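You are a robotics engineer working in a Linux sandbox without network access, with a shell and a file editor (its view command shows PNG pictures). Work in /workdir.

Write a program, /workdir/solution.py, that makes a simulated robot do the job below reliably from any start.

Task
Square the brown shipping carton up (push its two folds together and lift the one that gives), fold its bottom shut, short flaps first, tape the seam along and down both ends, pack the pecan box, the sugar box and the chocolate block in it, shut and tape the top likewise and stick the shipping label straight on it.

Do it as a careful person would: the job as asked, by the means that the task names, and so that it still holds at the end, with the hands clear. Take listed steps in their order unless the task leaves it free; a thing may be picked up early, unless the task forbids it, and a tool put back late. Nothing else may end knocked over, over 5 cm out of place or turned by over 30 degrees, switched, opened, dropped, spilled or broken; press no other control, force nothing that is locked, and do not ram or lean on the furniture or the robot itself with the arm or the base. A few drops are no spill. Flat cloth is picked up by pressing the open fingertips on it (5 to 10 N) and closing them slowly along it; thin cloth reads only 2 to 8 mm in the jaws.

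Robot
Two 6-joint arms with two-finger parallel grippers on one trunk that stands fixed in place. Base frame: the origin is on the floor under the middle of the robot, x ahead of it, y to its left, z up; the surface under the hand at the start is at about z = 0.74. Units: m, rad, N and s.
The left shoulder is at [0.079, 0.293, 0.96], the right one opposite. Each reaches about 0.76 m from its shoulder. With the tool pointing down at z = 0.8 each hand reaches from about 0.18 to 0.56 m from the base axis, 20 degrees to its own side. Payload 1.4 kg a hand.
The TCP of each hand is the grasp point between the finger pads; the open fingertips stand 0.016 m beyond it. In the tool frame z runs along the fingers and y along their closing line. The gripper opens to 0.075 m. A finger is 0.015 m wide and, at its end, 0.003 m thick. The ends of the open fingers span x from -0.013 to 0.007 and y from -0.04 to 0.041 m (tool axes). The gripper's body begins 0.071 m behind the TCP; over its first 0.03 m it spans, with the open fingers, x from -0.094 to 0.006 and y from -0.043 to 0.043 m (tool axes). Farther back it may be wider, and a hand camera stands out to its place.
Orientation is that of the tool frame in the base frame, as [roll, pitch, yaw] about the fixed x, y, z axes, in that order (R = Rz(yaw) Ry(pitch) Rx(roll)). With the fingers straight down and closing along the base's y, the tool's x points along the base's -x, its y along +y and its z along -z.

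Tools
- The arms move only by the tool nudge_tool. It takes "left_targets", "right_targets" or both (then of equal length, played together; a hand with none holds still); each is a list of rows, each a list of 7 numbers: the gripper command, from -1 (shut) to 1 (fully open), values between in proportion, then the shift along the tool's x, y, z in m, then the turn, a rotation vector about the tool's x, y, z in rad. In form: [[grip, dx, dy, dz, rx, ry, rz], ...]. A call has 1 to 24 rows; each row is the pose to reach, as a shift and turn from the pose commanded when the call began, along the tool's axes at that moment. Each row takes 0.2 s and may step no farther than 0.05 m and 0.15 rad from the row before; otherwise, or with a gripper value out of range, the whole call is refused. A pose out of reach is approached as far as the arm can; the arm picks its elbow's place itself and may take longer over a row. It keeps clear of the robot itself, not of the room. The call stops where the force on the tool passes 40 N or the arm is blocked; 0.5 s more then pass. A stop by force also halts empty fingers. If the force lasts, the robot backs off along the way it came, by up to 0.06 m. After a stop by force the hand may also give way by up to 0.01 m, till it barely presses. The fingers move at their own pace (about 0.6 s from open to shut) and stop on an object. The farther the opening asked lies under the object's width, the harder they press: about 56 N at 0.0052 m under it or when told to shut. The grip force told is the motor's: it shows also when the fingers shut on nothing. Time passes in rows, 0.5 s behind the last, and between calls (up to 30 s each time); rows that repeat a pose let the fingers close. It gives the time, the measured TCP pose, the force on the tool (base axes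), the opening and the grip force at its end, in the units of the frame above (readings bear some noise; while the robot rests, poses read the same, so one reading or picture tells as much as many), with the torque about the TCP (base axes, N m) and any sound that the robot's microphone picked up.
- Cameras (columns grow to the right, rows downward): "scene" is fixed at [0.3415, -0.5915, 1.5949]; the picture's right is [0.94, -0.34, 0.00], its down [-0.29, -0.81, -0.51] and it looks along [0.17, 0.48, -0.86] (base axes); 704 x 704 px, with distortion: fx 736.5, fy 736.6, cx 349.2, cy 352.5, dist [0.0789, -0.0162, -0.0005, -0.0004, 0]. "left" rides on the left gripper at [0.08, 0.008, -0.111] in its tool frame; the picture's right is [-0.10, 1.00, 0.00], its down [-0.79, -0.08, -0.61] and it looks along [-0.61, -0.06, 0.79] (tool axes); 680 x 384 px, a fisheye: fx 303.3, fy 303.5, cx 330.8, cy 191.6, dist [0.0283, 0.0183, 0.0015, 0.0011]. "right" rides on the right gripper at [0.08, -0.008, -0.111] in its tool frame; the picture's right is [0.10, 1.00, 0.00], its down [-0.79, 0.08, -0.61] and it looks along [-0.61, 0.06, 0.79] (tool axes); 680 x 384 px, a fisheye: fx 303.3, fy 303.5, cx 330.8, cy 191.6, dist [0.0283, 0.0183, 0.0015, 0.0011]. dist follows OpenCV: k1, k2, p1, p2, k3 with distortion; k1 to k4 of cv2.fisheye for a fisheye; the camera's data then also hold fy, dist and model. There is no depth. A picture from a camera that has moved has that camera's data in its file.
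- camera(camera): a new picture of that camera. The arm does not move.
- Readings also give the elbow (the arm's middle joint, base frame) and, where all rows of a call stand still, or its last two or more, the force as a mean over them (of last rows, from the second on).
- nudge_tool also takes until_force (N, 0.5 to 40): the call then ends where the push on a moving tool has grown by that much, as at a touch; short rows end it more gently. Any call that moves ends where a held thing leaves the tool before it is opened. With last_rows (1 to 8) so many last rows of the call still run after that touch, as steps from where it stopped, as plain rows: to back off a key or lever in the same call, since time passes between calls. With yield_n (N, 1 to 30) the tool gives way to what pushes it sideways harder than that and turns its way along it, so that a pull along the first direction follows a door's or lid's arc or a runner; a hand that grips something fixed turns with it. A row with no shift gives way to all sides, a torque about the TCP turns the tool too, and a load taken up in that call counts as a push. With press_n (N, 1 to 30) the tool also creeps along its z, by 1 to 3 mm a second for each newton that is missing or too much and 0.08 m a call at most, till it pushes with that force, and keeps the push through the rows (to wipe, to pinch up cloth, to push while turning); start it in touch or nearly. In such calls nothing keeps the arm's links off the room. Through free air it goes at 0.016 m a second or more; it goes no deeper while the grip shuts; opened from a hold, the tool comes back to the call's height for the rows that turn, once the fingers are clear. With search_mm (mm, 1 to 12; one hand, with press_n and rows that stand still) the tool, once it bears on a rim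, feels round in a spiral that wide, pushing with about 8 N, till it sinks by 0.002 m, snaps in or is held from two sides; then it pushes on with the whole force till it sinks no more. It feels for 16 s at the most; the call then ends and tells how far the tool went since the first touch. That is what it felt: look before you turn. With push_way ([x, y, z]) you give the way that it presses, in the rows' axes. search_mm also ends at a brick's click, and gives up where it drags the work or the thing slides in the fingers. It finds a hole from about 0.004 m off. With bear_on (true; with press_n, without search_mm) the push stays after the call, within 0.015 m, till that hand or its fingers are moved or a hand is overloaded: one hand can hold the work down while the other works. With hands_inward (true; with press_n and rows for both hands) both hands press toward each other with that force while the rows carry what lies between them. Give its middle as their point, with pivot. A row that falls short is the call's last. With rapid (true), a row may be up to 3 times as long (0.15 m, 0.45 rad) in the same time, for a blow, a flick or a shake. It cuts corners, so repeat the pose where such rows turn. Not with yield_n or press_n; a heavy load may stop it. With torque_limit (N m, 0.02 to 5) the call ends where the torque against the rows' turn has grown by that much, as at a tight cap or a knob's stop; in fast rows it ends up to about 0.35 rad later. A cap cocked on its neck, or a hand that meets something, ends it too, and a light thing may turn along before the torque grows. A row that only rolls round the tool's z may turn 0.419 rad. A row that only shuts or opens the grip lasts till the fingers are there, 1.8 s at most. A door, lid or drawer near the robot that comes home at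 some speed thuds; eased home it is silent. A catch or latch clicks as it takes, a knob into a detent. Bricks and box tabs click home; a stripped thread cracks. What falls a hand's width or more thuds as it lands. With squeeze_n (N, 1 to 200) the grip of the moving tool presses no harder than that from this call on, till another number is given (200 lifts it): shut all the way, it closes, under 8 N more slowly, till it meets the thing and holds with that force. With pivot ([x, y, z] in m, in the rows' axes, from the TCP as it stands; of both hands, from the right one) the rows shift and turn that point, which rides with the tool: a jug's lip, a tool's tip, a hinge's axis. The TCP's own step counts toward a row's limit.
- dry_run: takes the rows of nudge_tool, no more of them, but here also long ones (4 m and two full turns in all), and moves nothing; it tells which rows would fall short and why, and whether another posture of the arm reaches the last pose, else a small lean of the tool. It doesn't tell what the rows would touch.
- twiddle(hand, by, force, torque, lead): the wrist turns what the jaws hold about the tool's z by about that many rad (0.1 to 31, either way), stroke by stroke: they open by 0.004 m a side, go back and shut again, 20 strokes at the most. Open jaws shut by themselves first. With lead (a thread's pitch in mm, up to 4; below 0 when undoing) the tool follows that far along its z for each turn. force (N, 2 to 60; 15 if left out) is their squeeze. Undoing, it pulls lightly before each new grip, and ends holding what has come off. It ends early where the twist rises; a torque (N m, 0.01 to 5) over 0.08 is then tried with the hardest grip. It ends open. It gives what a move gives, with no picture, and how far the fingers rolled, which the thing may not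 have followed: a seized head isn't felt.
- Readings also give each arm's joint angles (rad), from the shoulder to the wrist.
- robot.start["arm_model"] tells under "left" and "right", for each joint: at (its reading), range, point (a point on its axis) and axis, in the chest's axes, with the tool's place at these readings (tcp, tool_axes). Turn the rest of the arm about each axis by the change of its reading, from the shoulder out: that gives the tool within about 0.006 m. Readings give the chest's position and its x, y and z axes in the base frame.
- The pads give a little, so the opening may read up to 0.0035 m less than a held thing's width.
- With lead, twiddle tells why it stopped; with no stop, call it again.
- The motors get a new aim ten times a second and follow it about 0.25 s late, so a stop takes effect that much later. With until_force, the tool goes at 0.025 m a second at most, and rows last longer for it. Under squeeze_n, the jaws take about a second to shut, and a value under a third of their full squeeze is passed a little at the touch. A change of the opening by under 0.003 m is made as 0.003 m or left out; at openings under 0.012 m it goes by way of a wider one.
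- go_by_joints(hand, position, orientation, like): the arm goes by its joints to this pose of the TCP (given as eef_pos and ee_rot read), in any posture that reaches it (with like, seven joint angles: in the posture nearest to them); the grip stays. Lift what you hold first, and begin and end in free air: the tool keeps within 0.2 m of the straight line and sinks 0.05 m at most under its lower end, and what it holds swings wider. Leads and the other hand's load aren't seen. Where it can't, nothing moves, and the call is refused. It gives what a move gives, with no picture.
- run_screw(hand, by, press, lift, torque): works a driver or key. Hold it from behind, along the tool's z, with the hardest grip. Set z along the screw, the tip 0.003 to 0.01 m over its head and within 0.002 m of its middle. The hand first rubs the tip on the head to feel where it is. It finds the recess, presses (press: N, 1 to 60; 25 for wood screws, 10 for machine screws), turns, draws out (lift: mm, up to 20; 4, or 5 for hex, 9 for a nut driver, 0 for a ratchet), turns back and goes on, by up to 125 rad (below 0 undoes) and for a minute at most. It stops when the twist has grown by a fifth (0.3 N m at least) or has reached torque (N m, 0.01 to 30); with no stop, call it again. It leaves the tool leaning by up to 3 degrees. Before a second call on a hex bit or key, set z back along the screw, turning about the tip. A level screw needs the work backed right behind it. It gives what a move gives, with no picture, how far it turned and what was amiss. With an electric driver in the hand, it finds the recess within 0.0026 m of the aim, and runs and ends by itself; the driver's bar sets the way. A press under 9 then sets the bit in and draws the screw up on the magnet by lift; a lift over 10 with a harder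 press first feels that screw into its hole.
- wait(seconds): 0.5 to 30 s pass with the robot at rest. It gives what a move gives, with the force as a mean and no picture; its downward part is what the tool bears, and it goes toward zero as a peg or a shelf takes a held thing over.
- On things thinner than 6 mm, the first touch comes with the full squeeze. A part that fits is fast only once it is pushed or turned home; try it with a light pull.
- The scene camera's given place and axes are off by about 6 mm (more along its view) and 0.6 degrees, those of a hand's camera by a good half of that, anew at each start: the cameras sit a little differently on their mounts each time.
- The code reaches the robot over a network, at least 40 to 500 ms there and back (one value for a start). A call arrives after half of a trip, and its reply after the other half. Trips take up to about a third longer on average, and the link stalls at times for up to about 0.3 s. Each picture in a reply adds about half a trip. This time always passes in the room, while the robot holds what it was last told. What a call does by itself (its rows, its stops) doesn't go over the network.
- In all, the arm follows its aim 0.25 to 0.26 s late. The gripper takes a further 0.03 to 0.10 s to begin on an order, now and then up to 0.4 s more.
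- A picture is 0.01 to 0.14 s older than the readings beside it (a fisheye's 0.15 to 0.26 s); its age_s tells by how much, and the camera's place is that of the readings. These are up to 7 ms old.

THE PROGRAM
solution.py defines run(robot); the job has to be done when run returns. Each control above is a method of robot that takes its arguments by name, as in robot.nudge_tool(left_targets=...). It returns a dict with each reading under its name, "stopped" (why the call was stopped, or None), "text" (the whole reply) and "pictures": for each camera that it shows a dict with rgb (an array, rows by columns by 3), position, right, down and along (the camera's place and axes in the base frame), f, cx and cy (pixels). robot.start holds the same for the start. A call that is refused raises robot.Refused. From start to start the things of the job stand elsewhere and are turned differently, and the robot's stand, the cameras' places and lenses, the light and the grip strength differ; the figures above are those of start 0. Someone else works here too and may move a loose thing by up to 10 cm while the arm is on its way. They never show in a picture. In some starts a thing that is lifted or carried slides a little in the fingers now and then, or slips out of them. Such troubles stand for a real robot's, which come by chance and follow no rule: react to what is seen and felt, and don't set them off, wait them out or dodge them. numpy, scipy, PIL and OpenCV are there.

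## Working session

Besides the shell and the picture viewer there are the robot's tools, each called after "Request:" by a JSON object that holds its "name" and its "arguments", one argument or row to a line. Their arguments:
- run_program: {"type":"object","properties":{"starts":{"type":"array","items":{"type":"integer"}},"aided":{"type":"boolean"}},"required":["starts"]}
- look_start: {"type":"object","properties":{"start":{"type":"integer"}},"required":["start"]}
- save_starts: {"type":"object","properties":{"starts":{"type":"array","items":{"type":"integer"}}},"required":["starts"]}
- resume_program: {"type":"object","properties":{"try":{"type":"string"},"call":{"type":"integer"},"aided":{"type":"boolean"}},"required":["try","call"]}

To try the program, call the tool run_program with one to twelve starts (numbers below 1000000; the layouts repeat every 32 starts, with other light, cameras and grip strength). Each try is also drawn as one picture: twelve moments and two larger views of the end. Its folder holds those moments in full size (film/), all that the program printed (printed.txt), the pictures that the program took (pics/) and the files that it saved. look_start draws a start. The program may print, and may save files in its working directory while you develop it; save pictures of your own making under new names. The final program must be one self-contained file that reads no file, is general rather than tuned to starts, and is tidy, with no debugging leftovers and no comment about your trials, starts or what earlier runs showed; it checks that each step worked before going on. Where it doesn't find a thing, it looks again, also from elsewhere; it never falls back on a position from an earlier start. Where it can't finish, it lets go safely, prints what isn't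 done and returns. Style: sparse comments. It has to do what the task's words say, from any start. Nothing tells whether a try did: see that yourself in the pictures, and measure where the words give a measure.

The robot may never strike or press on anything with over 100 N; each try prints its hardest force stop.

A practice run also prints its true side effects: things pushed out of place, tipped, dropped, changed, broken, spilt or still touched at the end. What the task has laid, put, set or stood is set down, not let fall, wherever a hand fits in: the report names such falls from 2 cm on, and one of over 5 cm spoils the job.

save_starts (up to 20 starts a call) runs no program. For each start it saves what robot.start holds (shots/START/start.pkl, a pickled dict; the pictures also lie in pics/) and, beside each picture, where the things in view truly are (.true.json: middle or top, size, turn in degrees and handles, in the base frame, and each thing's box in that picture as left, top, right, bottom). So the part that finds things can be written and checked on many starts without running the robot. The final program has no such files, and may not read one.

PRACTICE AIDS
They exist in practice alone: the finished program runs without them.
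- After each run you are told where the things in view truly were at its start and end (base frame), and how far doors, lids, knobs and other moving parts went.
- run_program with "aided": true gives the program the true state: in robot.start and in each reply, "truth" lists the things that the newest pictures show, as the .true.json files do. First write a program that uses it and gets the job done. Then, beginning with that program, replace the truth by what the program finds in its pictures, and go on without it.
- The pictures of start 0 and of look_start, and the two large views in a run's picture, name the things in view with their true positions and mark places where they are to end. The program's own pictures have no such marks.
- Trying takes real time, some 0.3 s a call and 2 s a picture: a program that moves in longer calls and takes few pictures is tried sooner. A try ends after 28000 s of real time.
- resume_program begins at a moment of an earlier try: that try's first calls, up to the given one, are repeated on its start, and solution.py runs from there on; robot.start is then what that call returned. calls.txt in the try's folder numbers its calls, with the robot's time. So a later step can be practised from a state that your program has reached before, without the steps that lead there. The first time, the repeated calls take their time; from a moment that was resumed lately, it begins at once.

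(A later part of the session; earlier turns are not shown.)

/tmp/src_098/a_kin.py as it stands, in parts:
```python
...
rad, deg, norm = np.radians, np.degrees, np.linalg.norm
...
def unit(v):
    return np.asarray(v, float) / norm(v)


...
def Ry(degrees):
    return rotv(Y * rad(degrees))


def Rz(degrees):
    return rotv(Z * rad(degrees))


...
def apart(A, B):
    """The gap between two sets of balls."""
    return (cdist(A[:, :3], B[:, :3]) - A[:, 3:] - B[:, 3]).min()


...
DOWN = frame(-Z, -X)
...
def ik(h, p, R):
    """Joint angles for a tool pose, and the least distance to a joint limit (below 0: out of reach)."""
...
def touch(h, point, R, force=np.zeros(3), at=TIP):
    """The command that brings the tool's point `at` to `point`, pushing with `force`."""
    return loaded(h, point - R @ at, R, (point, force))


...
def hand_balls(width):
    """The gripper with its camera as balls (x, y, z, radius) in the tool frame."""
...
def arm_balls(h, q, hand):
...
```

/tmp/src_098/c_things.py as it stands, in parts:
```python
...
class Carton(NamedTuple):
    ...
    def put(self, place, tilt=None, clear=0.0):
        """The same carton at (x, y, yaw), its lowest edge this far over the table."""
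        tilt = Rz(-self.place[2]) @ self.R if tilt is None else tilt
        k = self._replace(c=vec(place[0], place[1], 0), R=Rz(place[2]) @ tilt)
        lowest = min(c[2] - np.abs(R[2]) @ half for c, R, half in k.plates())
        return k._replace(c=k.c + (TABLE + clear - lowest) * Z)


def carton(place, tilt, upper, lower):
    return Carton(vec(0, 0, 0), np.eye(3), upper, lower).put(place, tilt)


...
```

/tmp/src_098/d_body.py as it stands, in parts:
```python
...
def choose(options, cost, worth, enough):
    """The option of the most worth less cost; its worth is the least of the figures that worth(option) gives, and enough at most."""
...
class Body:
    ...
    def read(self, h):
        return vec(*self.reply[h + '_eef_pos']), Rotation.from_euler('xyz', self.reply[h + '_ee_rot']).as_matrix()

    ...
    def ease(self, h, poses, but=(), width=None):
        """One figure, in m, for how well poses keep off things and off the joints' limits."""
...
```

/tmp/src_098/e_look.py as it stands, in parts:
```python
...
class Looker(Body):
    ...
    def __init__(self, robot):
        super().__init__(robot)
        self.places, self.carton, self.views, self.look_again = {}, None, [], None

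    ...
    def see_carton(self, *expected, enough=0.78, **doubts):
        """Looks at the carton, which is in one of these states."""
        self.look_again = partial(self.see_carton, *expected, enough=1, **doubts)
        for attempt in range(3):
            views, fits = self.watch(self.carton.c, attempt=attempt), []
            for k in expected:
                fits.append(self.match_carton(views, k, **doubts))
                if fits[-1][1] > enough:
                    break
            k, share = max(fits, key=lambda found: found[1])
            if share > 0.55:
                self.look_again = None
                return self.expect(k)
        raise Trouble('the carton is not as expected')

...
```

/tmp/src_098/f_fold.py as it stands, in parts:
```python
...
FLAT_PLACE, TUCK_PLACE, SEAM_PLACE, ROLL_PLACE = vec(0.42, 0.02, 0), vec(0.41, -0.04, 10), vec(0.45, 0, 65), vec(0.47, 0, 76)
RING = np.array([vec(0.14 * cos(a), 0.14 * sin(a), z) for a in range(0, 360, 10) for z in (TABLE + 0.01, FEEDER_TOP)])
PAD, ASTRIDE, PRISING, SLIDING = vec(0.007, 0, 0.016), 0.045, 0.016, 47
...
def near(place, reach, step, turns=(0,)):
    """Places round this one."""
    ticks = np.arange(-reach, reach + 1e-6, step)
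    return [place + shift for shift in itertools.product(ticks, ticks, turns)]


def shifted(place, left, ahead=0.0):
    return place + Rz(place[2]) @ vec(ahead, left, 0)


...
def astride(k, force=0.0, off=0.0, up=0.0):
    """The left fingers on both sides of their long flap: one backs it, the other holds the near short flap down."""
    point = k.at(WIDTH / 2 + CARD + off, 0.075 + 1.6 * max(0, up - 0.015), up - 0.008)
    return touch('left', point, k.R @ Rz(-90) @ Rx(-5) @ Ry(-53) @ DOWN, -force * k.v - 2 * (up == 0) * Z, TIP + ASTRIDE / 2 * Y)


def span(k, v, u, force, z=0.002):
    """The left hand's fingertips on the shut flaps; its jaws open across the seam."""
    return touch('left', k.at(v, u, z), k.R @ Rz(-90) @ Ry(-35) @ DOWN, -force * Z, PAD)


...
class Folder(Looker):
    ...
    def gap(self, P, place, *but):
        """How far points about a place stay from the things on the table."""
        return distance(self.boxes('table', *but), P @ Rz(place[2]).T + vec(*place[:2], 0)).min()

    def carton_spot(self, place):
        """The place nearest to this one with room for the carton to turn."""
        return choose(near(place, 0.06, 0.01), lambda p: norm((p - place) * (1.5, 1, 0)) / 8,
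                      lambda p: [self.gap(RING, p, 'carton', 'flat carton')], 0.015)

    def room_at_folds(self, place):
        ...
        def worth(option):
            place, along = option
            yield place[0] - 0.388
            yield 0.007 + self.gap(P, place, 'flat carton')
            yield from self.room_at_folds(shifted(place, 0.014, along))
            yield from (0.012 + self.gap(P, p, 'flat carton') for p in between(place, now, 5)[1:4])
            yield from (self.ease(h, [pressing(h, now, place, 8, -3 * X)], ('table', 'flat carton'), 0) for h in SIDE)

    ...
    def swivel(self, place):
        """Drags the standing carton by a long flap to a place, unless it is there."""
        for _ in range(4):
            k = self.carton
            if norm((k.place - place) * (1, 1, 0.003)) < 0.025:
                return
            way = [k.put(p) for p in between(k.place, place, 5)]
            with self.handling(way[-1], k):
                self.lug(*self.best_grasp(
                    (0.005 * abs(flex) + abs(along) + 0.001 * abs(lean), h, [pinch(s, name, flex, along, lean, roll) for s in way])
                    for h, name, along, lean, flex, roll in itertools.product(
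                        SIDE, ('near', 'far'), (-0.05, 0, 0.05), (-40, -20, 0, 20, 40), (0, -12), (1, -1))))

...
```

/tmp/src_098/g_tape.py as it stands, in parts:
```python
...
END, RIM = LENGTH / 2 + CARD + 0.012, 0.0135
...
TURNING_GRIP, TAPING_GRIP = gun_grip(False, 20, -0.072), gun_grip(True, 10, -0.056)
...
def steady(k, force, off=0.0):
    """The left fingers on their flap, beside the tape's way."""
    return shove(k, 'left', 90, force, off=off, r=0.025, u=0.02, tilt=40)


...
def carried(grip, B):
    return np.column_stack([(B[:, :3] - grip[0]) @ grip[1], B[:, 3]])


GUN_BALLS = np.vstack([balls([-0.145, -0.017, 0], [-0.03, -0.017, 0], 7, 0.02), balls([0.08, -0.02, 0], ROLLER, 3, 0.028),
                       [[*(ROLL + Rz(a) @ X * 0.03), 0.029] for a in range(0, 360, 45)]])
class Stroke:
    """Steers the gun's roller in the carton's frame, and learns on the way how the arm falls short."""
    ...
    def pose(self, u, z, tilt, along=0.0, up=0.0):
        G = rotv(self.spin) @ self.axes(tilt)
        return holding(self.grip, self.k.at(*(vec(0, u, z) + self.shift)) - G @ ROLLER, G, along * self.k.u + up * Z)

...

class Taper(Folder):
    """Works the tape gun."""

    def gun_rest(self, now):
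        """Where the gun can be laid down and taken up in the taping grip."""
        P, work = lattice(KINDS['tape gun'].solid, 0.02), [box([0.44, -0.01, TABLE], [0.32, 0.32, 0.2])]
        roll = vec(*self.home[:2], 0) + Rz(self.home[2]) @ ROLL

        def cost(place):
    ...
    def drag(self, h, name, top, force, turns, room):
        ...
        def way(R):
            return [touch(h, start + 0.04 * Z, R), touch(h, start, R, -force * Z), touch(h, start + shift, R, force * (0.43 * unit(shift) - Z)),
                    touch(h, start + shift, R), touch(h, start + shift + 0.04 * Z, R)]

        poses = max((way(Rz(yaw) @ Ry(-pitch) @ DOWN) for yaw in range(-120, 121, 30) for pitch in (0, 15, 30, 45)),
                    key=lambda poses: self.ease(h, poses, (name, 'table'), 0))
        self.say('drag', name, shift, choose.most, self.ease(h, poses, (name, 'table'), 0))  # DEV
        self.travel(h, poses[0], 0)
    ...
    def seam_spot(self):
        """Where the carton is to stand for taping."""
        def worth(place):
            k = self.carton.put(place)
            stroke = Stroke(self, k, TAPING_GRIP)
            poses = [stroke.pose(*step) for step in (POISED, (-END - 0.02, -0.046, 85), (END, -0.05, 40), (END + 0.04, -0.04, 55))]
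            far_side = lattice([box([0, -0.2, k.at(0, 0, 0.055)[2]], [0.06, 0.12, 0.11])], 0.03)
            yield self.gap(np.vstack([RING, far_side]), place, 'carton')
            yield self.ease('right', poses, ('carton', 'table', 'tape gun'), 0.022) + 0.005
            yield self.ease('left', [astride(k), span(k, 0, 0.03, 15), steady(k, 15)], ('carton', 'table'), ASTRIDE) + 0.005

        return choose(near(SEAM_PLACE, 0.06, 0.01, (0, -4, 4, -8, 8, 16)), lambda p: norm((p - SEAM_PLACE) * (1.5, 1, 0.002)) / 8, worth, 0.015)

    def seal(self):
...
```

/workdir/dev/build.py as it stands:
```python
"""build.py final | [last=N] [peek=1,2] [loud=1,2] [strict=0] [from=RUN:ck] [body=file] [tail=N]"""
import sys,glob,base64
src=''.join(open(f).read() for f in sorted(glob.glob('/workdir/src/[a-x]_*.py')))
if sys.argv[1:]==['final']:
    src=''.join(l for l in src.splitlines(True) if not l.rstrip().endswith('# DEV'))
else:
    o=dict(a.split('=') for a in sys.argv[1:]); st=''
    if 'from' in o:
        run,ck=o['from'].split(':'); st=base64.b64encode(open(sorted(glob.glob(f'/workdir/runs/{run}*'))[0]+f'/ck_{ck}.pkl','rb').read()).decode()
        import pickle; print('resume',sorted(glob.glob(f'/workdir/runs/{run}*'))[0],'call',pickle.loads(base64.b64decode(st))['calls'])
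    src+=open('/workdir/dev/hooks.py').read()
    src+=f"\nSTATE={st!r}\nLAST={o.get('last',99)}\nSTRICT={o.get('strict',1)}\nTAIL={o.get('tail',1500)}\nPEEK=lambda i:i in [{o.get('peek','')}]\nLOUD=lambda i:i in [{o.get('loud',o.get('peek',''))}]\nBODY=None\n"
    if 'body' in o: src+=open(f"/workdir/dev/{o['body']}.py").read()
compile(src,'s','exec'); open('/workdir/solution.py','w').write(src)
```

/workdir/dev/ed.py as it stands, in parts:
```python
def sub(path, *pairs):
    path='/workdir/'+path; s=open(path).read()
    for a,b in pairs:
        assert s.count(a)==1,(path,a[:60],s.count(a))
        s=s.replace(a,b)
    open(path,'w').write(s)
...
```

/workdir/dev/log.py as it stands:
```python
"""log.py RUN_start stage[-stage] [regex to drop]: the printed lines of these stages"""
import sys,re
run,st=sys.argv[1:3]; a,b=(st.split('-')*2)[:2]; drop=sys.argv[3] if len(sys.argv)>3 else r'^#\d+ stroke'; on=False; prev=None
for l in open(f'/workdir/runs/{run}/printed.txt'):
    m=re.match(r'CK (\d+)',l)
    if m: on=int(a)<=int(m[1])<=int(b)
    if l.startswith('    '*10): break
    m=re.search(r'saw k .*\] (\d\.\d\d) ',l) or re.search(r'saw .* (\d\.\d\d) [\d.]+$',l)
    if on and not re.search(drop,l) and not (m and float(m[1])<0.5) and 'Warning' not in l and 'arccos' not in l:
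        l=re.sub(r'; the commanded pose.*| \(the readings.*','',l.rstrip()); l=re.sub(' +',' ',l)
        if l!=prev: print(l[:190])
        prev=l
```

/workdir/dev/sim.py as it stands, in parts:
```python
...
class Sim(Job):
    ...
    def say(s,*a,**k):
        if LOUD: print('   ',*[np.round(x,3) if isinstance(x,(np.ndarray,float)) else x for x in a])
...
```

View /tmp/a.png

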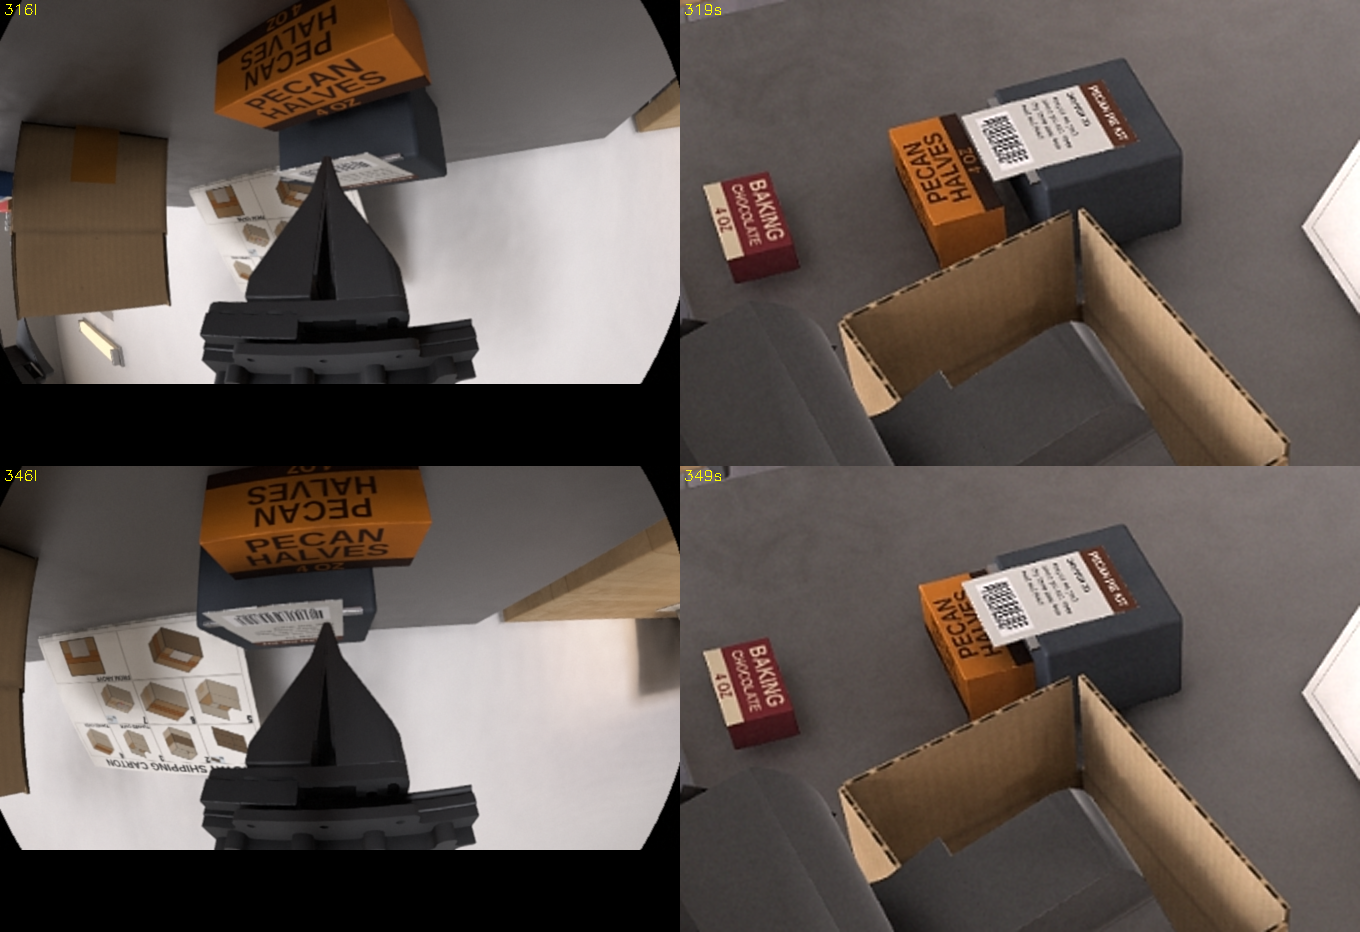

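```bash
cd /workdir; for f in $(grep -l " drag " runs/*/printed.txt | tail -14); do echo $f; grep -B1 -A2 " drag " $f | cut -c1-120 | head -9; done; sed -n 1,200p dev/sim.py | head -70
```

```text
runs/096_start17/printed.txt
#321 fetch pecan box -0.003 [  0.49    0.189 111.821]
#321 drag pecan box [-0.03  0.04  0.  ] 0.011 0.032
#323 saw pecan b (494 189 111) e(3 -7 -2) 0.58 0.3
#326 saw pecan b (490 190 112) e(-1 -6 -1) 0.91 0.5
#326 fetch pecan box -0.003 [  0.49    0.19  112.028]
#326 drag pecan box [-0.03  0.04  0.  ] 0.011 0.032
#328 saw pecan b (495 189 111) e(4 -7 -2) 0.59 0.3
#331 saw pecan b (490 190 112) e(-1 -6 -1) 0.90 0.5
runs/096_start19/printed.txt
#392 fetch chocolate block -0.016 [ 0.354  0.201 71.637]
#392 drag chocolate block [-0.056 -0.042  0.   ] 0.011 0.02
#394 off left 12
#396 saw chocola (352 200 71) e(-13 -6 -2) 1.00 0.3
runs/097_start11/printed.txt
#306 fetch pecan box -0.005 [  0.479   0.379 274.533]
#306 drag pecan box [-0.01   0.028  0.   ] 0.011 0.038
#308 saw pecan b (476 375 274) e(-29 20 2) 0.76 0.3
#312 saw pecan b (479 399 275) e(-26 24 3) 0.90 0.7
runs/097_start14/printed.txt
#475 fetch chocolate block -0.1 [  0.29    0.39  220.722]
#475 drag chocolate block [0.045 0.022 0.   ] 0.011 0.065
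#478 saw chocola (285 391 221) e(-11 2 0) 0.67 0.3
#482 saw chocola (344 418 224) e(-7 3 3) 0.91 0.3
runs/097_start18/printed.txt
#352 fetch pecan box -0.006 [   0.491    0.377 -101.417]
#352 drag pecan box [-0.036 -0.034  0.   ] 0.011 0.024
#354 saw pecan b (494 375 -101) e(1 4 -1) 0.97 0.3
#358 saw pecan b (461 349 -101) e(-2 6 -1) 1.00 0.3
runs/097_start19/printed.txt
#360 fetch chocolate block -0.016 [ 0.354  0.2   71.427]
#360 drag chocolate block [-0.056 -0.042  0.   ] 0.011 0.02
#363 saw chocola (353 199 72) e(-12 -7 -1) 1.00 0.3
#367 saw chocola (311 161 72) e(-11 -6 0) 1.00 0.3
runs/097_start8/printed.txt
#742 saw tape gu (591 -267 95) e(-4 5 1) 0.86 2.9
#742 drag tape gun [-0.082 -0.057  0.   ] 0.003 0.048
#745 saw tape gu (592 -264 92) e(-3 8 -2) 0.72 0.7
STOP l(422 180 1028) f[0 0 0] r(550 -244 795) f[0 0 1] : 1, the hardest at 40 N stopped in row 10 (right hand): the forc
--
#752 saw tape gu (614 -273 99) e(-4 5 1) 0.89 2.3
#752 drag tape gun [-0.099 -0.015  0.   ] 0.001 0.058
#755 saw tape gu (615 -270 97) e(-3 8 -1) 0.76 0.8
#759 saw tape gu (552 -284 93) e(-3 5 1) 0.87 2.6
runs/098_start16/printed.txt
#353 fetch sugar box -0.002 [  0.365  -0.216 260.796]
#353 drag sugar box [ 0.013 -0.027  0.   ] 0.011 0.035
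#356 saw sugar b (364 -217 259) e(3 8 0) 0.77 0.3
#360 saw sugar b (372 -220 261) e(3 8 1) 0.90 0.7
runs/098_start17/printed.txt
#338 fetch pecan box -0.003 [  0.491   0.19  112.367]
#338 drag pecan box [-0.03  0.04  0.  ] 0.011 0.032
#340 saw pecan b (494 189 111) e(3 -7 -2) 0.61 0.3
#344 saw pecan b (471 219 112) e(-1 -7 -2) 0.92 0.5
runs/098_start20/printed.txt
#365 fetch sugar box -0.002 [  0.308  -0.243 -64.846]
#365 drag sugar box [ 0.013 -0.027  0.   ] 0.011 0.054
#368 saw sugar b (309 -244 -64) e(9 8 2) 0.97 0.3
#372 saw sugar b (320 -262 -65) e(8 10 1) 0.76 0.3
--
#399 fetch chocolate block -0.158 [ 0.284  0.271 -1.408]
#399 drag chocolate block [ 0.096 -0.028  0.   ] 0.01 0.052
#402 saw chocola (288 270 0) e(-5 7 1) 0.86 0.3
#406 saw chocola (397 243 -2) e(-6 15 0) 0.76 0.3
runs/098_start23/printed.txt
#362 fetch chocolate block -0.012 [  0.419   0.178 226.051]
#362 drag chocolate block [0.005 0.03  0.   ] 0.011 0.066
#365 saw chocola (414 182 228) e(-1 8 1) 0.56 0.3
#369 saw chocola (434 191 226) e(4 5 -1) 0.78 0.3
#369 fetch chocolate block -0.004 [  0.434   0.191 226.46 ]
#369 drag chocolate block [0.004 0.03  0.   ] 0.011 0.05
#371 saw chocola (428 194 227) e(-2 8 0) 0.64 0.3
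#375 saw chocola (451 208 226) e(4 5 -1) 0.76 0.3
runs/098_start25/printed.txt
#314 fetch pecan box -0.001 [  0.392   0.237 263.343]
#314 drag pecan box [-0.004  0.03   0.   ] 0.011 0.029
#316 saw pecan b (393 235 264) e(-4 -1 0) 1.00 0.3
#320 saw pecan b (393 261 262) e(-7 2 -2) 0.97 0.3
runs/098_start26/printed.txt
#390 fetch pecan box -0.005 [  0.342   0.331 185.684]
#390 drag pecan box [-0.026  0.015  0.   ] 0.011 0.054
#392 saw pecan b (342 331 186) e(-51 -53 2) 0.00 0.4
#395 saw pecan b (323 328 183) e(-70 -56 -1) 0.04 0.4
--
#448 fetch chocolate block -0.1 [  0.319   0.249 188.913]
#448 drag chocolate block [ 0.05  -0.005  0.   ] 0.011 0.035
#451 saw chocola (318 245 189) e(-11 5 1) 0.78 0.3
#455 saw chocola (372 239 186) e(-9 12 0) 0.89 0.3
runs/098_start27/printed.txt
#314 fetch pecan box -0.008 [  0.438   0.324 -90.008]
#314 drag pecan box [-0.029  0.041  0.   ] 0.011 0.026
#316 saw pecan b (437 321 -88) e(5 -13 1) 0.88 0.3
#320 saw pecan b (446 326 -91) e(6 -8 -1) 0.94 0.5
#320 fetch pecan box -0.014 [  0.446   0.326 -91.281]
#320 drag pecan box [-0.028  0.042  0.   ] 0.011 0.021
#322 saw pecan b (447 320 -90) e(7 -14 0) 0.76 0.3
#326 saw pecan b (457 327 -90) e(6 -8 -1) 1.00 0.5
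#326 fetch pecan box -0.018 [  0.457   0.327 -89.937]
"""Kinematic stand-in: sim.py starts... ; prints troubles, least clearances and joint margins per stage"""
import sys,inspect,traceback,os
exec(open('/workdir/dev/lib.py').read())
L=pickle.load(open('/workdir/dev/layouts.pkl','rb'))
class Fake:
    class Refused(Exception): pass
    def __init__(s,st):
        s.r={k:v for k,v in st.items() if k!='pictures'}; s.start=dict(s.r); s.n=0; s.rows=0
    def nudge_tool(s,**kw):
        s.n+=1; s.r['stopped']=None; s.r['heard']='rip snap'
        for h in SIDE:
            rows=kw.get(h+'_targets')
            if not rows: continue
            A=np.vstack([np.zeros(7),rows]); assert 1<=len(rows)<=24
            assert norm(np.diff(A[:,1:4],axis=0),axis=1).max()<=0.05
            assert max(norm(logr(rotv(a).T@rotv(b))) for a,b in zip(A[:,4:],A[1:,4:]))<=0.15
            p,R=vec(*s.r[h+'_eef_pos']),rpy(s.r[h+'_ee_rot'])
            s.r[h+'_eef_pos']=p+R@A[-1,1:4]; s.r[h+'_ee_rot']=Rotation.from_matrix(R@rotv(A[-1,4:])).as_euler('xyz'); s.r[h+'_width']=(A[-1,0]+1)*0.0375
        s.rows+=len(A)-1
        return dict(s.r)
    def wait(s,seconds): s.n+=1; return dict(s.r)
def caller(skip=('move','go','both','jaws','settle','step','caller','withdraw','to','rows')):
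    f=sys._getframe()
    while f.f_code.co_name in skip: f=f.f_back
    return '%s:%d'%(f.f_code.co_name,f.f_lineno) if f.f_code.co_name!='travel' else 'travel<%s:%d'%(f.f_back.f_code.co_name,f.f_back.f_lineno)
class Sim(Job):
    pics=0
    def say(s,*a,**k):
        if LOUD: print('   ',*[np.round(x,3) if isinstance(x,(np.ndarray,float)) else x for x in a])
    def peek(s,*a): pass
    log_off=log_match=log_carton=log_stroke=checkpoint=peek_gun=peek
    def skip(s,i): s.stage=i; return i>LAST
    def failed(s,name,t): s.notes.append('FAIL[%d] %s @%s'%(s.stage,t,' '.join('%s:%d'%(f.name,f.lineno) for f in traceback.extract_tb(t.__traceback__)[1:5]))); raise StopIteration
    def shoot(s,name): s.pics+=1
    def calibrate(s):
        for n,p in s.true.items(): s.note(n,p)
    def match(s,name,views,guess): s.note(name,guess); return guess
    def seek(s,name,views): return s.places[name]
    def match_carton(s,views,k,**kw): return k.put(k.place),1
    def gun_in_hand(s,grip): return grip
    def sight_roller(s,k,grip): return k
    def taped(s): return True
    def see_label(s,*a): return np.zeros(3)
    def push_folds(s,pose,*steps,**o): s.both(pose,*steps,**o); return 0
    def tip(s,h,*a):
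        return super().tip(h,*a)
    def press_flap(s,h,name,pose,counter):
        k=s.carton; f=5.5 if name in SIDE else 8.5
        for a,x in((0,0),(24,f),(41,f),(58,f),(75,f),(90,f+4)): s.move({h:[pose(k,h,a,x,max(0,a-24))],OTHER[h]:[counter(x*cos(a-14))]},step=0.01)
        return k
    def note_flaps(s,before,tips):
        if before.upper[0]<30 and len(tips)==2 and o.get('one'): s.expect(s.carton._replace(upper=(0,0,0,0)))
    def drag_flat(s):
        goal=s.flat_spot(s.places['flat carton']); old=s.find
        seen=[]
        def find(name,*a):
            if seen: s.note(name,goal)
            seen.append(1); return old(name,*a)
        s.find=find; r=super().drag_flat(); s.find=old; return r
    def jaws(s,h,opening,**o):
        super().jaws(h,opening,**o); f=sys._getframe(1)
        if opening==0 and 'squeeze_n' in o: s.reply[h+'_width']=s.robot.r[h+'_width']=f.f_locals.get('width',0.003*(s.stage<11))
    def move(s,ways,step=0.015,turn=0.1,**kw):
        rows=s.rows(ways,step,turn); who=caller()
        if not who.startswith('travel'):
          n=len(next(iter(rows.values())))
          for i in range(0,n,2) if n>1 else [0]:
            B={}
            for h in SIDE:
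                q,m=ik(h,*(rows[h][i] if h in rows else s.aim(h))); B[h]=arm_balls(h,q,s.shape(h))
```

```bash
cd /workdir; for s in 8 12 13 16 17 20 21 23 24 25 26 27; do echo -n "$s: "; grep -E "stroke \[ *0\.126|stroke \[ *0\.122|taped" runs/098_start$s/printed.txt | sed -E 's/.*taped.*/ | /; s/.*stroke \[ *0.126 +-0.0(11|12|3|48) .*\](.*)$/\1\2/; s/.*stroke \[ *0.122 +-0.048 +([0-9]+).*\](.*)$/c\2/' | tr -d ' ' | tr '\n' ' ' | cut -c1-220; echo; done; for s in 8 12 13 16 17 20 21 23 24 25 26 27; do echo -n "$s: "; grep -h "lugged" runs/098_start$s/printed.txt | wc -l | tr '\n' ' '; python3 dev/log.py 098_start$s 5 | grep "saw k" | tail -1 | cut -c1-120; done
```

```text
8: 11 12rip 3rip 48rip csnap | 11 12rip 3rip 48rip c csnap | 

12: 11 12rip 3rip 48rip csnap | 11rip 12 3rip 48rip c csnap | 

13: 11rip 12 3rip 48rip c csnap | 11 12rip 3rip 48rip c csnap | 

16: 11 12rip 3rip 48rip c csnap | 11 12rip 3 48rip c csnap | 

17: 11 12rip 3rip 48rip c csnap | 11 12rip 3 48rip c csnap | 

20: 11 12rip 3rip 48rip c csnap | 11rip 12 3rip 48rip c csnap | 

21: 11 12rip 3rip 48rip c csnap | 11 12rip 3 48rip csnap,rip | 

23: 11 12rip 3rip 48rip c csnap | 11rip 12 3rip 48rip c csnap | 

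24: 11 12rip 3rip 48rip c csnap | 

25: 11 12rip 3 48rip c csnap | 11rip 12 3rip 48rip csnap,rip,snap,rip | 

26: 11rip 12 3rip 48rip c csnap | 11 12rip 3 48 11rip 12rip 3 48rip crip c c c c c c | 11 12rip 3 48 11rip 12rip 3rip 48rip crip c c c c c c | 11 12rip 3 48rip c c c c c c c | 11 12 3rip 48 11 12 3 48 11 12 3 48 csnap | 

27: 11 12rip 3rip 48rip c csnap | 

8: 4 #322 saw k (404 -30 9) sk2 [2 1 3 0] 0.90 2.9 | c(406 -32 797) y8 th87 fb90 lb90 rb90
12: 4 #310 saw k (402 -38 9) sk2 [1 1 2 0] 0.91 3.1 | c(408 -40 797) y8 th87 bb90 fb90 lb90 rb90
13: 4 #310 saw k (403 -38 9) sk2 [2 0 2 0] 0.78 2.7 | c(406 -40 797) y8 th87 bb90 fb90 lb90 rb90
16: 4 #310 saw k (400 -30 8) sk2 [1 1 2 1] 0.87 2.7 | c(400 -39 797) y7 th87 fb90 lb90 rb90
17: 4 #335 saw k (405 -43 10) sk3 [1 1 2 0] 0.88 2.7 | c(405 -31 797) y10 th87 fb90 lb90 rb90
20: 4 #335 saw k (404 -38 9) sk2 [0 1 3 0] 0.80 2.7 | c(401 -49 797) y8 th87 bb90 fb90 lb90 rb90
21: 4 #311 saw k (401 -37 9) sk2 [ 0 1 3 -1] 0.85 2.5 | c(413 -39 797) y8 th87 fb90 lb90 rb90
23: 4 #308 saw k (404 -41 10) sk2 [0 1 3 0] 0.88 2.8 | c(401 -44 797) y9 th87 fb90 lb90 rb90
24: 3 #437 saw k (435 -36 12) sk0 [-4 2 1 1] 0.53 2.4 | c(442 -44 819) y10 th87 tilt11 fb90 lb90 rb90
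25: 4 #311 saw k (398 -40 9) sk3 [2 2 3 2] 0.88 2.9 | c(403 -38 797) y8 th87 fb90 lb90 rb90
26: 4 #387 saw k (403 -42 9) sk2 [1 2 2 2] 0.82 2.5 | c(402 -49 797) y6 th87 bb90 fb90 lb90 rb90
27: 3 #311 saw k (402 -37 9) sk2 [-1 1 2 -1] 0.82 2.8 | c(407 -27 797) y10 th87 bb90 fb90 lb90 rb90
```

```bash
cd /workdir; for s in 8 12 13 16 17 20 21 23 24 25 26 27; do echo -n "$s: "; grep "shoved" runs/098_start$s/printed.txt | awk '{printf "%s/%d/%s ", $4, $6*1000, $NF; if ($3==90 && $4>72) printf "| "}' ; echo; done; grep -h "taped" runs/098_start*/printed.txt | cut -c1-130
```

```text
8: 0/55/2.0 6/49/2.1 11/51/3.8 18/47/5.7 31/47/7.3 48/44/7.7 67/43/7.3 85/49/6.5 86/47/5.8 | 0/54/2.0 6/53/2.1 13/53/3.6 19/51/5.4 34/52/7.0 51/52/7.0 68/53/6.8 86/53/6.2 89/51/5.7 | 0/57/2.0 7/47/1.9 14/47/3.5 23/47/5.1 35/47/6.3 49/47/6.9 68/46/7.1 86/47/6.4 87/43/5.6 | 3/54/2.0 9/51/1.4 15/52/3.0 22/51/4.8 33/49/6.5 47/51/7.3 63/52/7.6 80/53/7.2 88/52/6.8 | 
12: -1/53/2.0 7/53/2.3 11/54/3.4 21/50/5.7 34/50/6.8 50/46/7.2 69/45/7.0 87/43/6.1 88/42/5.4 | -5/52/2.0 3/52/3.0 9/52/4.2 21/53/6.1 34/53/6.8 50/52/7.0 68/51/7.0 85/49/6.3 86/48/5.9 | -3/54/2.0 4/53/2.7 10/50/4.2 16/48/5.9 25/45/7.7 39/46/9.0 56/45/9.2 80/44/8.6 89/41/6.8 | 0/53/2.0 7/52/1.9 12/51/3.5 20/51/5.4 34/53/6.9 49/53/7.1 66/52/7.0 83/51/6.6 86/50/6.2 | 
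13: -2/53/2.0 5/52/2.4 12/53/3.9 21/49/5.6 35/48/6.8 51/46/6.9 73/45/6.6 88/46/5.3 | -5/53/2.0 4/53/3.1 11/53/4.0 21/53/5.8 34/52/6.7 51/52/7.2 68/51/6.8 87/50/6.4 87/49/5.6 | 0/54/2.0 8/48/2.0 17/48/3.3 27/47/4.5 39/47/5.6 53/46/6.1 71/46/6.3 89/47/5.7 | 0/54/2.0 6/52/1.9 11/51/3.6 20/51/5.6 34/52/7.0 49/52/7.2 66/52/7.0 82/51/6.6 87/50/6.5 | 
16: 0/54/2.0 5/50/2.1 11/52/3.9 18/48/5.7 28/46/7.2 46/42/8.3 66/40/7.8 87/47/6.7 88/44/5.5 | -1/53/2.0 5/52/2.4 11/52/3.9 18/51/5.6 32/51/7.2 48/51/7.5 66/50/7.4 86/50/6.8 87/49/5.7 | 0/57/2.0 7/49/1.9 15/47/3.5 24/45/5.0 35/46/6.1 49/46/6.8 67/45/7.2 88/45/6.6 88/41/5.3 | 3/53/2.0 8/50/1.4 14/50/3.3 19/50/5.2 30/50/7.1 46/51/7.8 62/52/7.8 81/52/7.5 87/51/6.8 | 
17: 0/55/2.0 7/50/2.0 13/49/3.4 19/45/5.3 29/46/7.2 45/43/8.2 64/42/7.9 86/47/7.1 88/44/5.6 | -2/54/2.0 6/53/2.6 11/53/3.8 18/51/5.6 32/51/7.2 48/51/7.5 68/51/7.3 86/50/6.3 87/48/5.7 | 1/57/2.0 8/47/1.8 16/47/3.3 23/44/4.8 34/43/6.2 47/43/7.2 67/43/7.6 89/46/6.4 89/43/5.1 | 1/54/2.0 8/52/1.7 13/52/3.4 20/53/5.3 31/52/7.0 46/53/7.8 63/53/7.7 81/53/7.4 88/51/6.8 | 
20: -2/52/2.0 4/53/2.4 11/54/4.1 17/48/5.7 31/46/7.5 47/42/7.8 67/42/7.4 86/49/6.5 87/47/5.6 | -1/53/2.0 5/53/2.3 11/52/3.9 19/52/5.8 33/52/7.1 52/52/7.2 68/51/6.6 88/51/6.2 89/50/5.3 | 0/53/2.0 9/50/2.2 15/45/3.1 26/46/4.9 38/45/5.7 53/45/6.2 73/44/6.2 88/50/5.3 | -1/53/2.0 5/52/2.3 11/51/3.8 20/53/5.6 34/52/6.9 49/53/7.1 67/53/7.1 82/53/6.6 87/51/6.4 | 
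21: 0/55/2.0 7/55/2.2 13/54/3.6 16/48/5.3 27/47/7.6 43/44/8.5 63/41/8.2 86/43/7.3 87/41/5.6 | -2/53/2.0 3/53/2.5 8/53/4.3 19/54/6.2 34/53/7.0 51/52/7.0 69/51/6.8 86/50/6.2 86/48/5.7 | -3/52/2.0 6/51/2.7 14/47/3.6 24/47/5.2 36/47/6.2 52/46/6.7 72/45/6.6 88/43/5.4 | 0/54/2.0 6/53/1.9 12/53/3.6 19/50/5.4 29/52/7.2 45/52/8.0 61/52/8.0 79/52/7.7 87/50/7.2 | 
23: -1/53/2.0 6/53/2.3 11/53/3.8 16/46/5.6 29/47/7.6 45/44/8.1 64/42/7.8 84/46/7.0 85/44/6.1 | -3/53/2.0 5/53/2.8 11/53/3.9 18/50/5.7 32/51/7.2 48/51/7.5 66/50/7.3 88/50/6.7 88/49/5.4 | 0/55/2.0 8/47/2.0 16/48/3.4 23/41/4.7 34/41/6.2 48/41/7.1 67/40/7.3 85/46/6.4 86/42/5.8 | 1/54/2.0 8/52/1.7 13/51/3.3 20/51/5.3 32/50/6.9 47/51/7.4 65/52/7.4 80/51/7.0 87/51/7.0 | 
24: 0/56/2.0 7/51/1.8 13/53/3.5 19/46/5.2 31/47/7.0 48/44/7.6 65/44/7.3 89/43/6.8 91/41/5.2 | 0/53/2.0 7/53/2.0 13/53/3.6 20/52/5.3 33/53/6.9 49/52/7.3 67/52/7.0 86/52/6.5 89/51/5.6 | 
25: 0/54/2.0 7/49/2.0 14/52/3.5 20/43/5.1 31/44/6.9 48/41/7.7 70/40/7.2 90/42/6.0 91/40/4.9 | -3/51/2.0 5/51/2.7 11/51/3.9 19/51/5.7 35/52/7.0 50/51/6.8 66/51/6.8 85/51/6.6 88/50/5.8 | 0/57/2.0 10/50/1.8 19/47/2.8 25/41/4.2 36/42/5.8 51/42/6.7 70/43/6.8 90/45/5.8 91/42/4.8 | 0/54/2.0 7/53/1.9 14/53/3.5 19/50/5.2 29/51/7.1 46/51/8.0 61/51/7.7 78/51/7.6 88/50/7.4 | 
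26: 0/55/2.0 7/50/2.0 14/52/3.6 20/46/5.1 31/46/6.9 49/42/7.7 68/42/7.0 91/44/6.4 91/42/4.7 | -4/52/2.0 3/52/2.9 8/52/4.3 16/52/6.3 30/52/7.8 46/51/8.0 65/49/7.6 83/51/7.0 84/49/6.3 | 1/59/2.0 9/48/1.7 16/46/3.1 26/45/4.7 36/45/5.7 50/46/6.6 68/46/6.8 90/46/6.3 91/40/4.9 | 2/53/2.0 7/52/1.5 13/52/3.5 17/51/5.3 27/51/7.4 42/51/8.5 58/51/8.4 77/50/8.3 84/49/7.6 | 
27: -1/54/2.0 8/54/2.4 11/48/3.3 22/52/5.8 34/50/6.5 48/50/7.2 66/49/7.2 87/48/6.7 88/46/5.5 | -3/53/2.0 5/53/2.8 11/52/3.9 20/52/5.7 35/52/6.8 51/51/6.9 70/52/6.6 89/51/5.9 88/50/5.2 | 
#279 taped [16 17 18 17 17 17 18 19 19 20 20 15 16 16 17 17 18 18 20 19 20 20]
#552 taped [17 17 17 18 18 18 19 19 19 21 21 17 17 17 17 17 18 18 19 19 21 21]
#278 taped [16 16 16 16 17 17 19 20 19 19 18 16 16 16 15 17 17 19 19 18 19 19]
#547 taped [18 18 19 17 19 19 20 18 19 20 19 16 17 17 18 18 18 19 20 18 20 21]
#279 taped [19 19 20 21 21 21 14 11 13 19 18 19 20 20 21 22 22 14 12 13 18 19]
#569 taped [20 19 20 22 22 21 16 10 12 16 17 19 20 21 22 20 15 14 10 13 16 16]
#304 taped [ 15 999 999  11  11  12  13  14  14  21  21  15   9 999   9  10  11  13  13  14  21  21]
#580 taped [ 15  15 999  10  11  12  13  14  14  22  21  15  15 999  10  10  11  12  14  14  22  22]
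#303 taped [13 13 14 14 15 16 16 13 14 19 20 14 14 14 14 15 15 16 18 14 19 19]
#588 taped [15 15 15 16 16 17 13 13 13 19 19 15 15 15 16 16 17 18 14 13 20 21]
#279 taped [  5 999 999   9   9  10  13  14  15  20  20   5   6 999   7   8  10  11  14  15  20  19]
#557 taped [999 999 999  10  10  11  12  14  15  20  22   5 999 999   9  10  11  12  14  14  20  20]
#277 taped [14 15 13 13 15 13 14 13 13 20 20 15 15 12 12 13 12 14 13 13 20 20]
#558 taped [15 15 15 13 14 14 15 12 12 20 20 15 16 16 13 13 13 13 13 13 20 20]
#264 taped [  6 999 999  10  11  11  13  12  12  21  21   7   8   9   9  10  11  11  12  12  21  20]
#279 taped [ 15  15 999  14  15  15  16  14  15  24  23  16  16 999  14  16  14  15  15  15  23  24]
#554 taped [ 16  16 999  14  15  15  16  14  13  20  22  16  17  12  14  15  14  15  14  14  20  21]
#356 taped [ 22  23 999   9   9  10  11  12  14  19  19  22  22   7   9   9  10  11  12  13  19  19]
#650 taped [ 14  14 999   9  10  11  12  12  13  -5  -4  14  14  14   9  10  10  11  12  12  -5  -4]
#744 taped [14 14 15  9 10 11 11 13 13 -5 -4 14 14 14  9 10 10 11 12 13 -5 -4]
#832 taped [ 14  14 999  10  10  11  12  13  14  -5  -3  14  14  14   9  10  10  11  13  13  -5  -4]
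#929 taped [ 14  14  14  14 999   9  11 999  16  14  13  13  13  14  14 999  10  10  15  16  13  15]
#280 taped [15 16 17 10 11 13 14 15 16 20 21 15 16 16 10 11 12 14 15 15 21 21]
#290 taped [19 20 20 20 21 15 16 12 14 19 20 19 19 20 21 21 14 15 13 14 19 20]
#560 taped [20 20 21 22 22 15 15 12 13 19 19 20 20 20 21 22 13 14 13 13 20 19]
```

```bash
cd /workdir; cat > /tmp/e.py <<'E'
exec(open('/workdir/dev/ed.py').read())
sub('src/f_fold.py',
('''    def carton_spot(self, place):
        """The place nearest to this one with room for the carton to turn."""
        return choose(near(place, 0.06, 0.01), lambda p: norm((p - place) * (1.5, 1, 0)) / 8,
                      lambda p: [self.gap(RING, p, 'carton', 'flat carton')], 0.015)
''','''    def carton_spot(self, place, swing=0.0):
        """The place nearest to this one with room for the carton to turn, and to swing this far to the right."""
        return choose(near(place, 0.06, 0.01), lambda p: norm((p - place) * (1.5, 1, 0)) / 8,
                      lambda p: (self.gap(RING, shifted(p, -far), 'carton', 'flat carton') for far in {0, swing}), 0.015)
'''),
('''        k = self.carton
        goal = self.carton_spot(TUCK_PLACE)

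        def way(lean):''','''        k = self.carton
        goal = self.carton_spot(TUCK_PLACE, 0.035)

        def way(lean):'''))
sub('src/g_tape.py',
('''            return [touch(h, start + 0.04 * Z, R), touch(h, start, R, -force * Z), touch(h, start + shift, R, force * (0.43 * unit(shift) - Z)),
                    touch(h, start + shift, R), touch(h, start + shift + 0.04 * Z, R)]

        poses = max((way(Rz(yaw) @ Ry(-pitch) @ DOWN) for yaw in range(-120, 121, 30) for pitch in (0, 15, 30, 45)),
                    key=lambda poses: self.ease(h, poses, (name, 'table'), 0))
''','''            pull, end = force * (0.43 * unit(shift) - Z), start + shift
            steps = (start + 0.04 * Z, 0), (start, 0), (start, -force * Z), (start, pull), (end, pull), (end, 0), (end + 0.04 * Z, 0)
            return [touch(h, point, R, load * np.ones(3), PAD) for point, load in steps]

        options = [(pitch, way(Rz(yaw) @ Ry(-pitch) @ DOWN)) for yaw in range(-120, 121, 30) for pitch in (10, 20, 30, 45)]
        poses = choose(options, lambda option: 0.0002 * option[0], lambda option: [self.ease(h, option[1], (name, 'table'), 0)], 0.025)[1]
'''),
('''            yield self.ease('left', [astride(k), span(k, 0, 0.03, 15), steady(k, 15)], ('carton', 'table'), ASTRIDE) + 0.005
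''','''            yield self.ease('left', [astride(k), span(k, 0, 0.03, 15), steady(k, 15)], ('carton', 'table'), ASTRIDE) + 0.005
            yield between_arms(self.carton.put(place - 5 * Z)) - 0.005
'''),
('''class Taper(Folder):''','''def between_arms(k):
    """How far the gun and its arm stay from the left arm at the near end."""
    right = ik('right', *Stroke(None, k, TAPING_GRIP).pose(END, -0.048, 40))[0]
    return apart(arm_balls('right', right, np.vstack([hand_balls(0.022), carried(TAPING_GRIP, GUN_BALLS)])),
                 arm_balls('left', ik('left', *steady(k, 20))[0], hand_balls(0)))


class Taper(Folder):'''),
("""        return choose(near(SEAM_PLACE, 0.06, 0.01, (0, -4, 4, -8, 8, 16)), lambda p: norm((p - SEAM_PLACE) * (1.5, 1, 0.002)) / 8, worth, 0.015)
""","""        place = choose(near(SEAM_PLACE, 0.06, 0.01, (0, -4, 4, -8, 8, 16)), lambda p: norm((p - SEAM_PLACE) * (1.5, 1, 0.002)) / 8, worth, 0.015)
        self.say('seam spot', place, np.array(list(worth(place))))  # DEV
        return place
"""))
sub('src/e_look.py',("            if share > 0.55:\n                self.look_again = None","            if share > (0.55 if self.attempt < 2 else 0.45):\n                self.look_again = None"),
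("self.places, self.carton, self.views, self.look_again = {}, None, [], None","self.places, self.carton, self.views, self.look_again, self.attempt = {}, None, [], None, 0"))
E
python3 /tmp/e.py; sed -n 70,120p dev/sim.py; cat dev/all.sh; python3 dev/sim.py 26 24 loud=1 2>&1 | grep -v "stroke\|shoved" | cut -c1-220 | head -50
```

```text
                q,m=ik(h,*(rows[h][i] if h in rows else s.aim(h))); B[h]=arm_balls(h,q,s.shape(h))
                if h not in rows: continue
                if m<0.0: s.worst(who,h[0]+' limit',m*100)
                for name,boxes in {**s.world,'trunk':TRUNK}.items():
                    b=B[h][:len(s.shape(h))] if name=='trunk' else B[h]
                    if name in('carton','flat carton','table') or (name==sys._getframe(2).f_locals.get('name')): continue
                    if name=='tape gun' and who.split(':')[0] in('close_in','let_gun_go','shift_gun'): continue
                    d=(distance(boxes,b[:,:3])-b[:,3]).min()
                    if d<0: s.worst(who,h[0]+' '+name,d*1e3)
            d=apart(*B.values())
            if d<0.0: s.worst(who,'arms',d*1e3)
        return super().move(ways,step,turn,**kw)
    def worst(s,who,what,d): key='[%d]%s %s'%(s.stage,who.split(':')[0] if not LOUD else who,what); s.bad[key]=min(s.bad.get(key,0),d)
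    def expect(s,k):
        super().expect(k); P=lattice(k.plates(),0.02)
        for name,boxes in s.world.items():
            if name not in('carton','table') and (d:=distance(boxes,P).min())<0: s.worst(caller(('expect','caller','see_carton')),'carton in '+name,d*1e3)
if os.path.exists('/workdir/dev/sim_extra.py'): exec(open('/workdir/dev/sim_extra.py').read())
o=dict(a.split('=') for a in sys.argv[1:] if '=' in a); LAST=int(o.get('last',99)); LOUD=int(o.get('loud',0))
for n in [int(a) for a in sys.argv[1:] if '=' not in a] or range(32):
    job=Sim(Fake(pickle.load(open(f'/workdir/shots/{n}/start.pkl','rb')))); job.true=L[n]; job.notes=[]; job.bad={}; t=time.time()
    try: job.work()
    except StopIteration: pass
    except Exception: job.notes.append(traceback.format_exc()[-700:])
    print(n,'calls %d rows %d pics %d %.0fs'%(job.robot.n,job.robot.rows,job.pics,time.time()-t),'; '.join('%s %d'%x for x in job.bad.items() if x[1]<=-1),*job.notes,flush=True)
export OMP_NUM_THREADS=1 OPENBLAS_NUM_THREADS=1; (python3 dev/sim.py $(seq 0 15) "$@" > /tmp/s1.txt &  python3 dev/sim.py $(seq 16 31) "$@" > /tmp/s2.txt; wait); cat /tmp/s1.txt /tmp/s2.txt | grep '^[0-9]' | sed 's/calls.*s  *\[/[/; /calls.*s *$/d' | cut -c1-420
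    flat [  0.381  -0.029 -21.161] -> [ 0.4  -0.06 10.  ] 0.008
    flat [ 0.4  -0.06 10.  ] -> [ 0.4  -0.06 10.  ] 0.008
    at folds [ 0.398 -0.046 10.   ] 0.012
    seam spot [ 0.45  0.   65.  ] [0.017 0.035 0.063 0.034]
    fetch pecan box -0.004 [  0.358   0.32  183.   ]
    drag pecan box [-0.025  0.016  0.   ] 0.023 0.031
    fetch pecan box 0.015 [  0.333   0.336 183.   ]
    low [-0.003  0.001 -0.   ] [ 0.002 -0.001  0.009]
    fetch sugar box 0.015 [  0.267  -0.337 107.   ]
    low [-0.002 -0.003 -0.   ] [0.001 0.001 0.006]
    fetch chocolate block -0.098 [  0.329   0.24  188.   ]
    drag chocolate block [ 0.045 -0.023  0.   ] 0.023 0.044
    fetch chocolate block 0.021 [  0.374   0.217 188.   ]
    low [-0.003  0.003 -0.   ] [ 0.002 -0.002  0.009]
    seam spot [ 0.42 -0.03 57.  ] [0.017 0.01  0.057 0.012]
    nip (30, 0, -1) 0.01
26 calls 384 rows 2640 pics 145 13s [1]part_walls:204 r tape gun -4; [1]part_walls:206 r tape gun -4; [10]run_strip:254 r trunk -1; [10]cut_strip:277 r trunk -5
    flat [ 0.436  0.018 -4.004] -> [0.44 0.02 0.  ] 0.004
    at folds [ 0.437  0.032 -4.004] 0.001
    seam spot [ 0.45  0.   65.  ] [0.046 0.035 0.063 0.034]
    fetch pecan box 0.009 [  0.461   0.353 -92.   ]
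    low [-0.003  0.001 -0.   ] [ 0.002 -0.001  0.008]
    fetch sugar box 0.026 [  0.363  -0.224 -94.   ]
    low [-0.002 -0.003 -0.   ] [0.001 0.002 0.007]
    fetch chocolate block 0.031 [   0.367    0.281 -109.   ]
    low [-0.003  0.003 -0.   ] [ 0.002 -0.002  0.008]
    seam spot [ 0.45  0.   65.  ] [0.047 0.037 0.057 0.03 ]
    nip (30, 0, -1) 0.01
24 calls 379 rows 2557 pics 139 12s 
```

```bash
cd /workdir; bash dev/all.sh; python3 dev/build.py peek=4,10 loud=99 strict=7 tail=500
```

```text
4 [1]square carton in sugar box -3; [1]part_walls r tape gun -2; [1]handling carton in sugar box -1
6 [1]square carton in sugar box -2; [1]part_walls r tape gun -8
15 [1]square carton in sugar box -3
19 [1]part_walls r tape gun -3
20 calls 214 rows 1458 pics 90 6s  ^^^^^^^^^^^^^^^^^^^^^^^^^^
22 [1]part_walls r sugar box -3
23 [1]square carton in chocolate block -1; [1]part_walls r sugar box -7
25 [1]square carton in sugar box -3
26 [1]part_walls r tape gun -4; [10]run_strip r trunk -1; [10]cut_strip r trunk -5
27 [1]part_walls r tape gun -3
28 [1]part_walls r tape gun -2
29 [1]part_walls r tape gun -1
30 [1]part_walls r tape gun -3
```

```bash
cd /workdir; python3 dev/sim.py 20 loud=1 2>&1 | tail -20 | cut -c1-200
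```

```text
    at folds [0.4   0.014 0.   ] 0.012
    seam spot [ 0.45  0.   65.  ] [0.077 0.035 0.063 0.034]
    fetch pecan box 0.015 [  0.419   0.355 -71.   ]
    low [-0.003  0.001 -0.   ] [ 0.002 -0.001  0.009]
    fetch sugar box 0.0 [  0.3    -0.252 114.   ]
    low [-0.002 -0.003 -0.   ] [0.001 0.001 0.006]
    fetch chocolate block -0.156 [ 0.293  0.263 -1.   ]
    drag chocolate block [ 0.081 -0.059  0.   ] 0.023 0.033
20 calls 214 rows 1458 pics 90 6s  ^^^^^^^^^^^^^^^^^^^^^^^^^^
  File "/workdir/src/d_body.py", line 147, in go
    self.move({h: poses}, opening=None if opening is None else {h: opening}, **options)
    ~~~~~~~~~^^^^^^^^^^^^^^^^^^^^^^^^^^^^^^^^^^^^^^^^^^^^^^^^^^^^^^^^^^^^^^^^^^^^^^^^^^
  File "/workdir/dev/sim.py", line 81, in move
    return super().move(ways,step,turn,**kw)
           ~~~~~~~~~~~~^^^^^^^^^^^^^^^^^^^^^
  File "/workdir/src/d_body.py", line 124, in move
    return self.move(ways, 1.1 * step, min(0.14, 1.1 * turn), opening, at_once, **options)
           ~~~~~~~~~^^^^^^^^^^^^^^^^^^^^^^^^^^^^^^^^^^^^^^^^^^^^^^^^^^^^^^^^^^^^^^^^^^^^^^
TypeError: Sim.move() takes from 2 to 4 positional arguments but 6 were given
```

```bash
cd /workdir; sed -i 's/def move(s,ways,step=0.015,turn=0.1,\*\*kw):/def move(s,ways,step=0.015,turn=0.1,*a,**kw):/; s/return super().move(ways,step,turn,\*\*kw)/return super().move(ways,step,turn,*a,**kw)/' dev/sim.py; python3 dev/sim.py 20 27 | cut -c1-200; python3 dev/build.py peek=4,10 loud=99 strict=7 tail=500
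```

```text
20 calls 393 rows 2710 pics 145 11s [8]drag l chocolate block -5
27 calls 392 rows 2684 pics 145 12s [1]part_walls r tape gun -3
```

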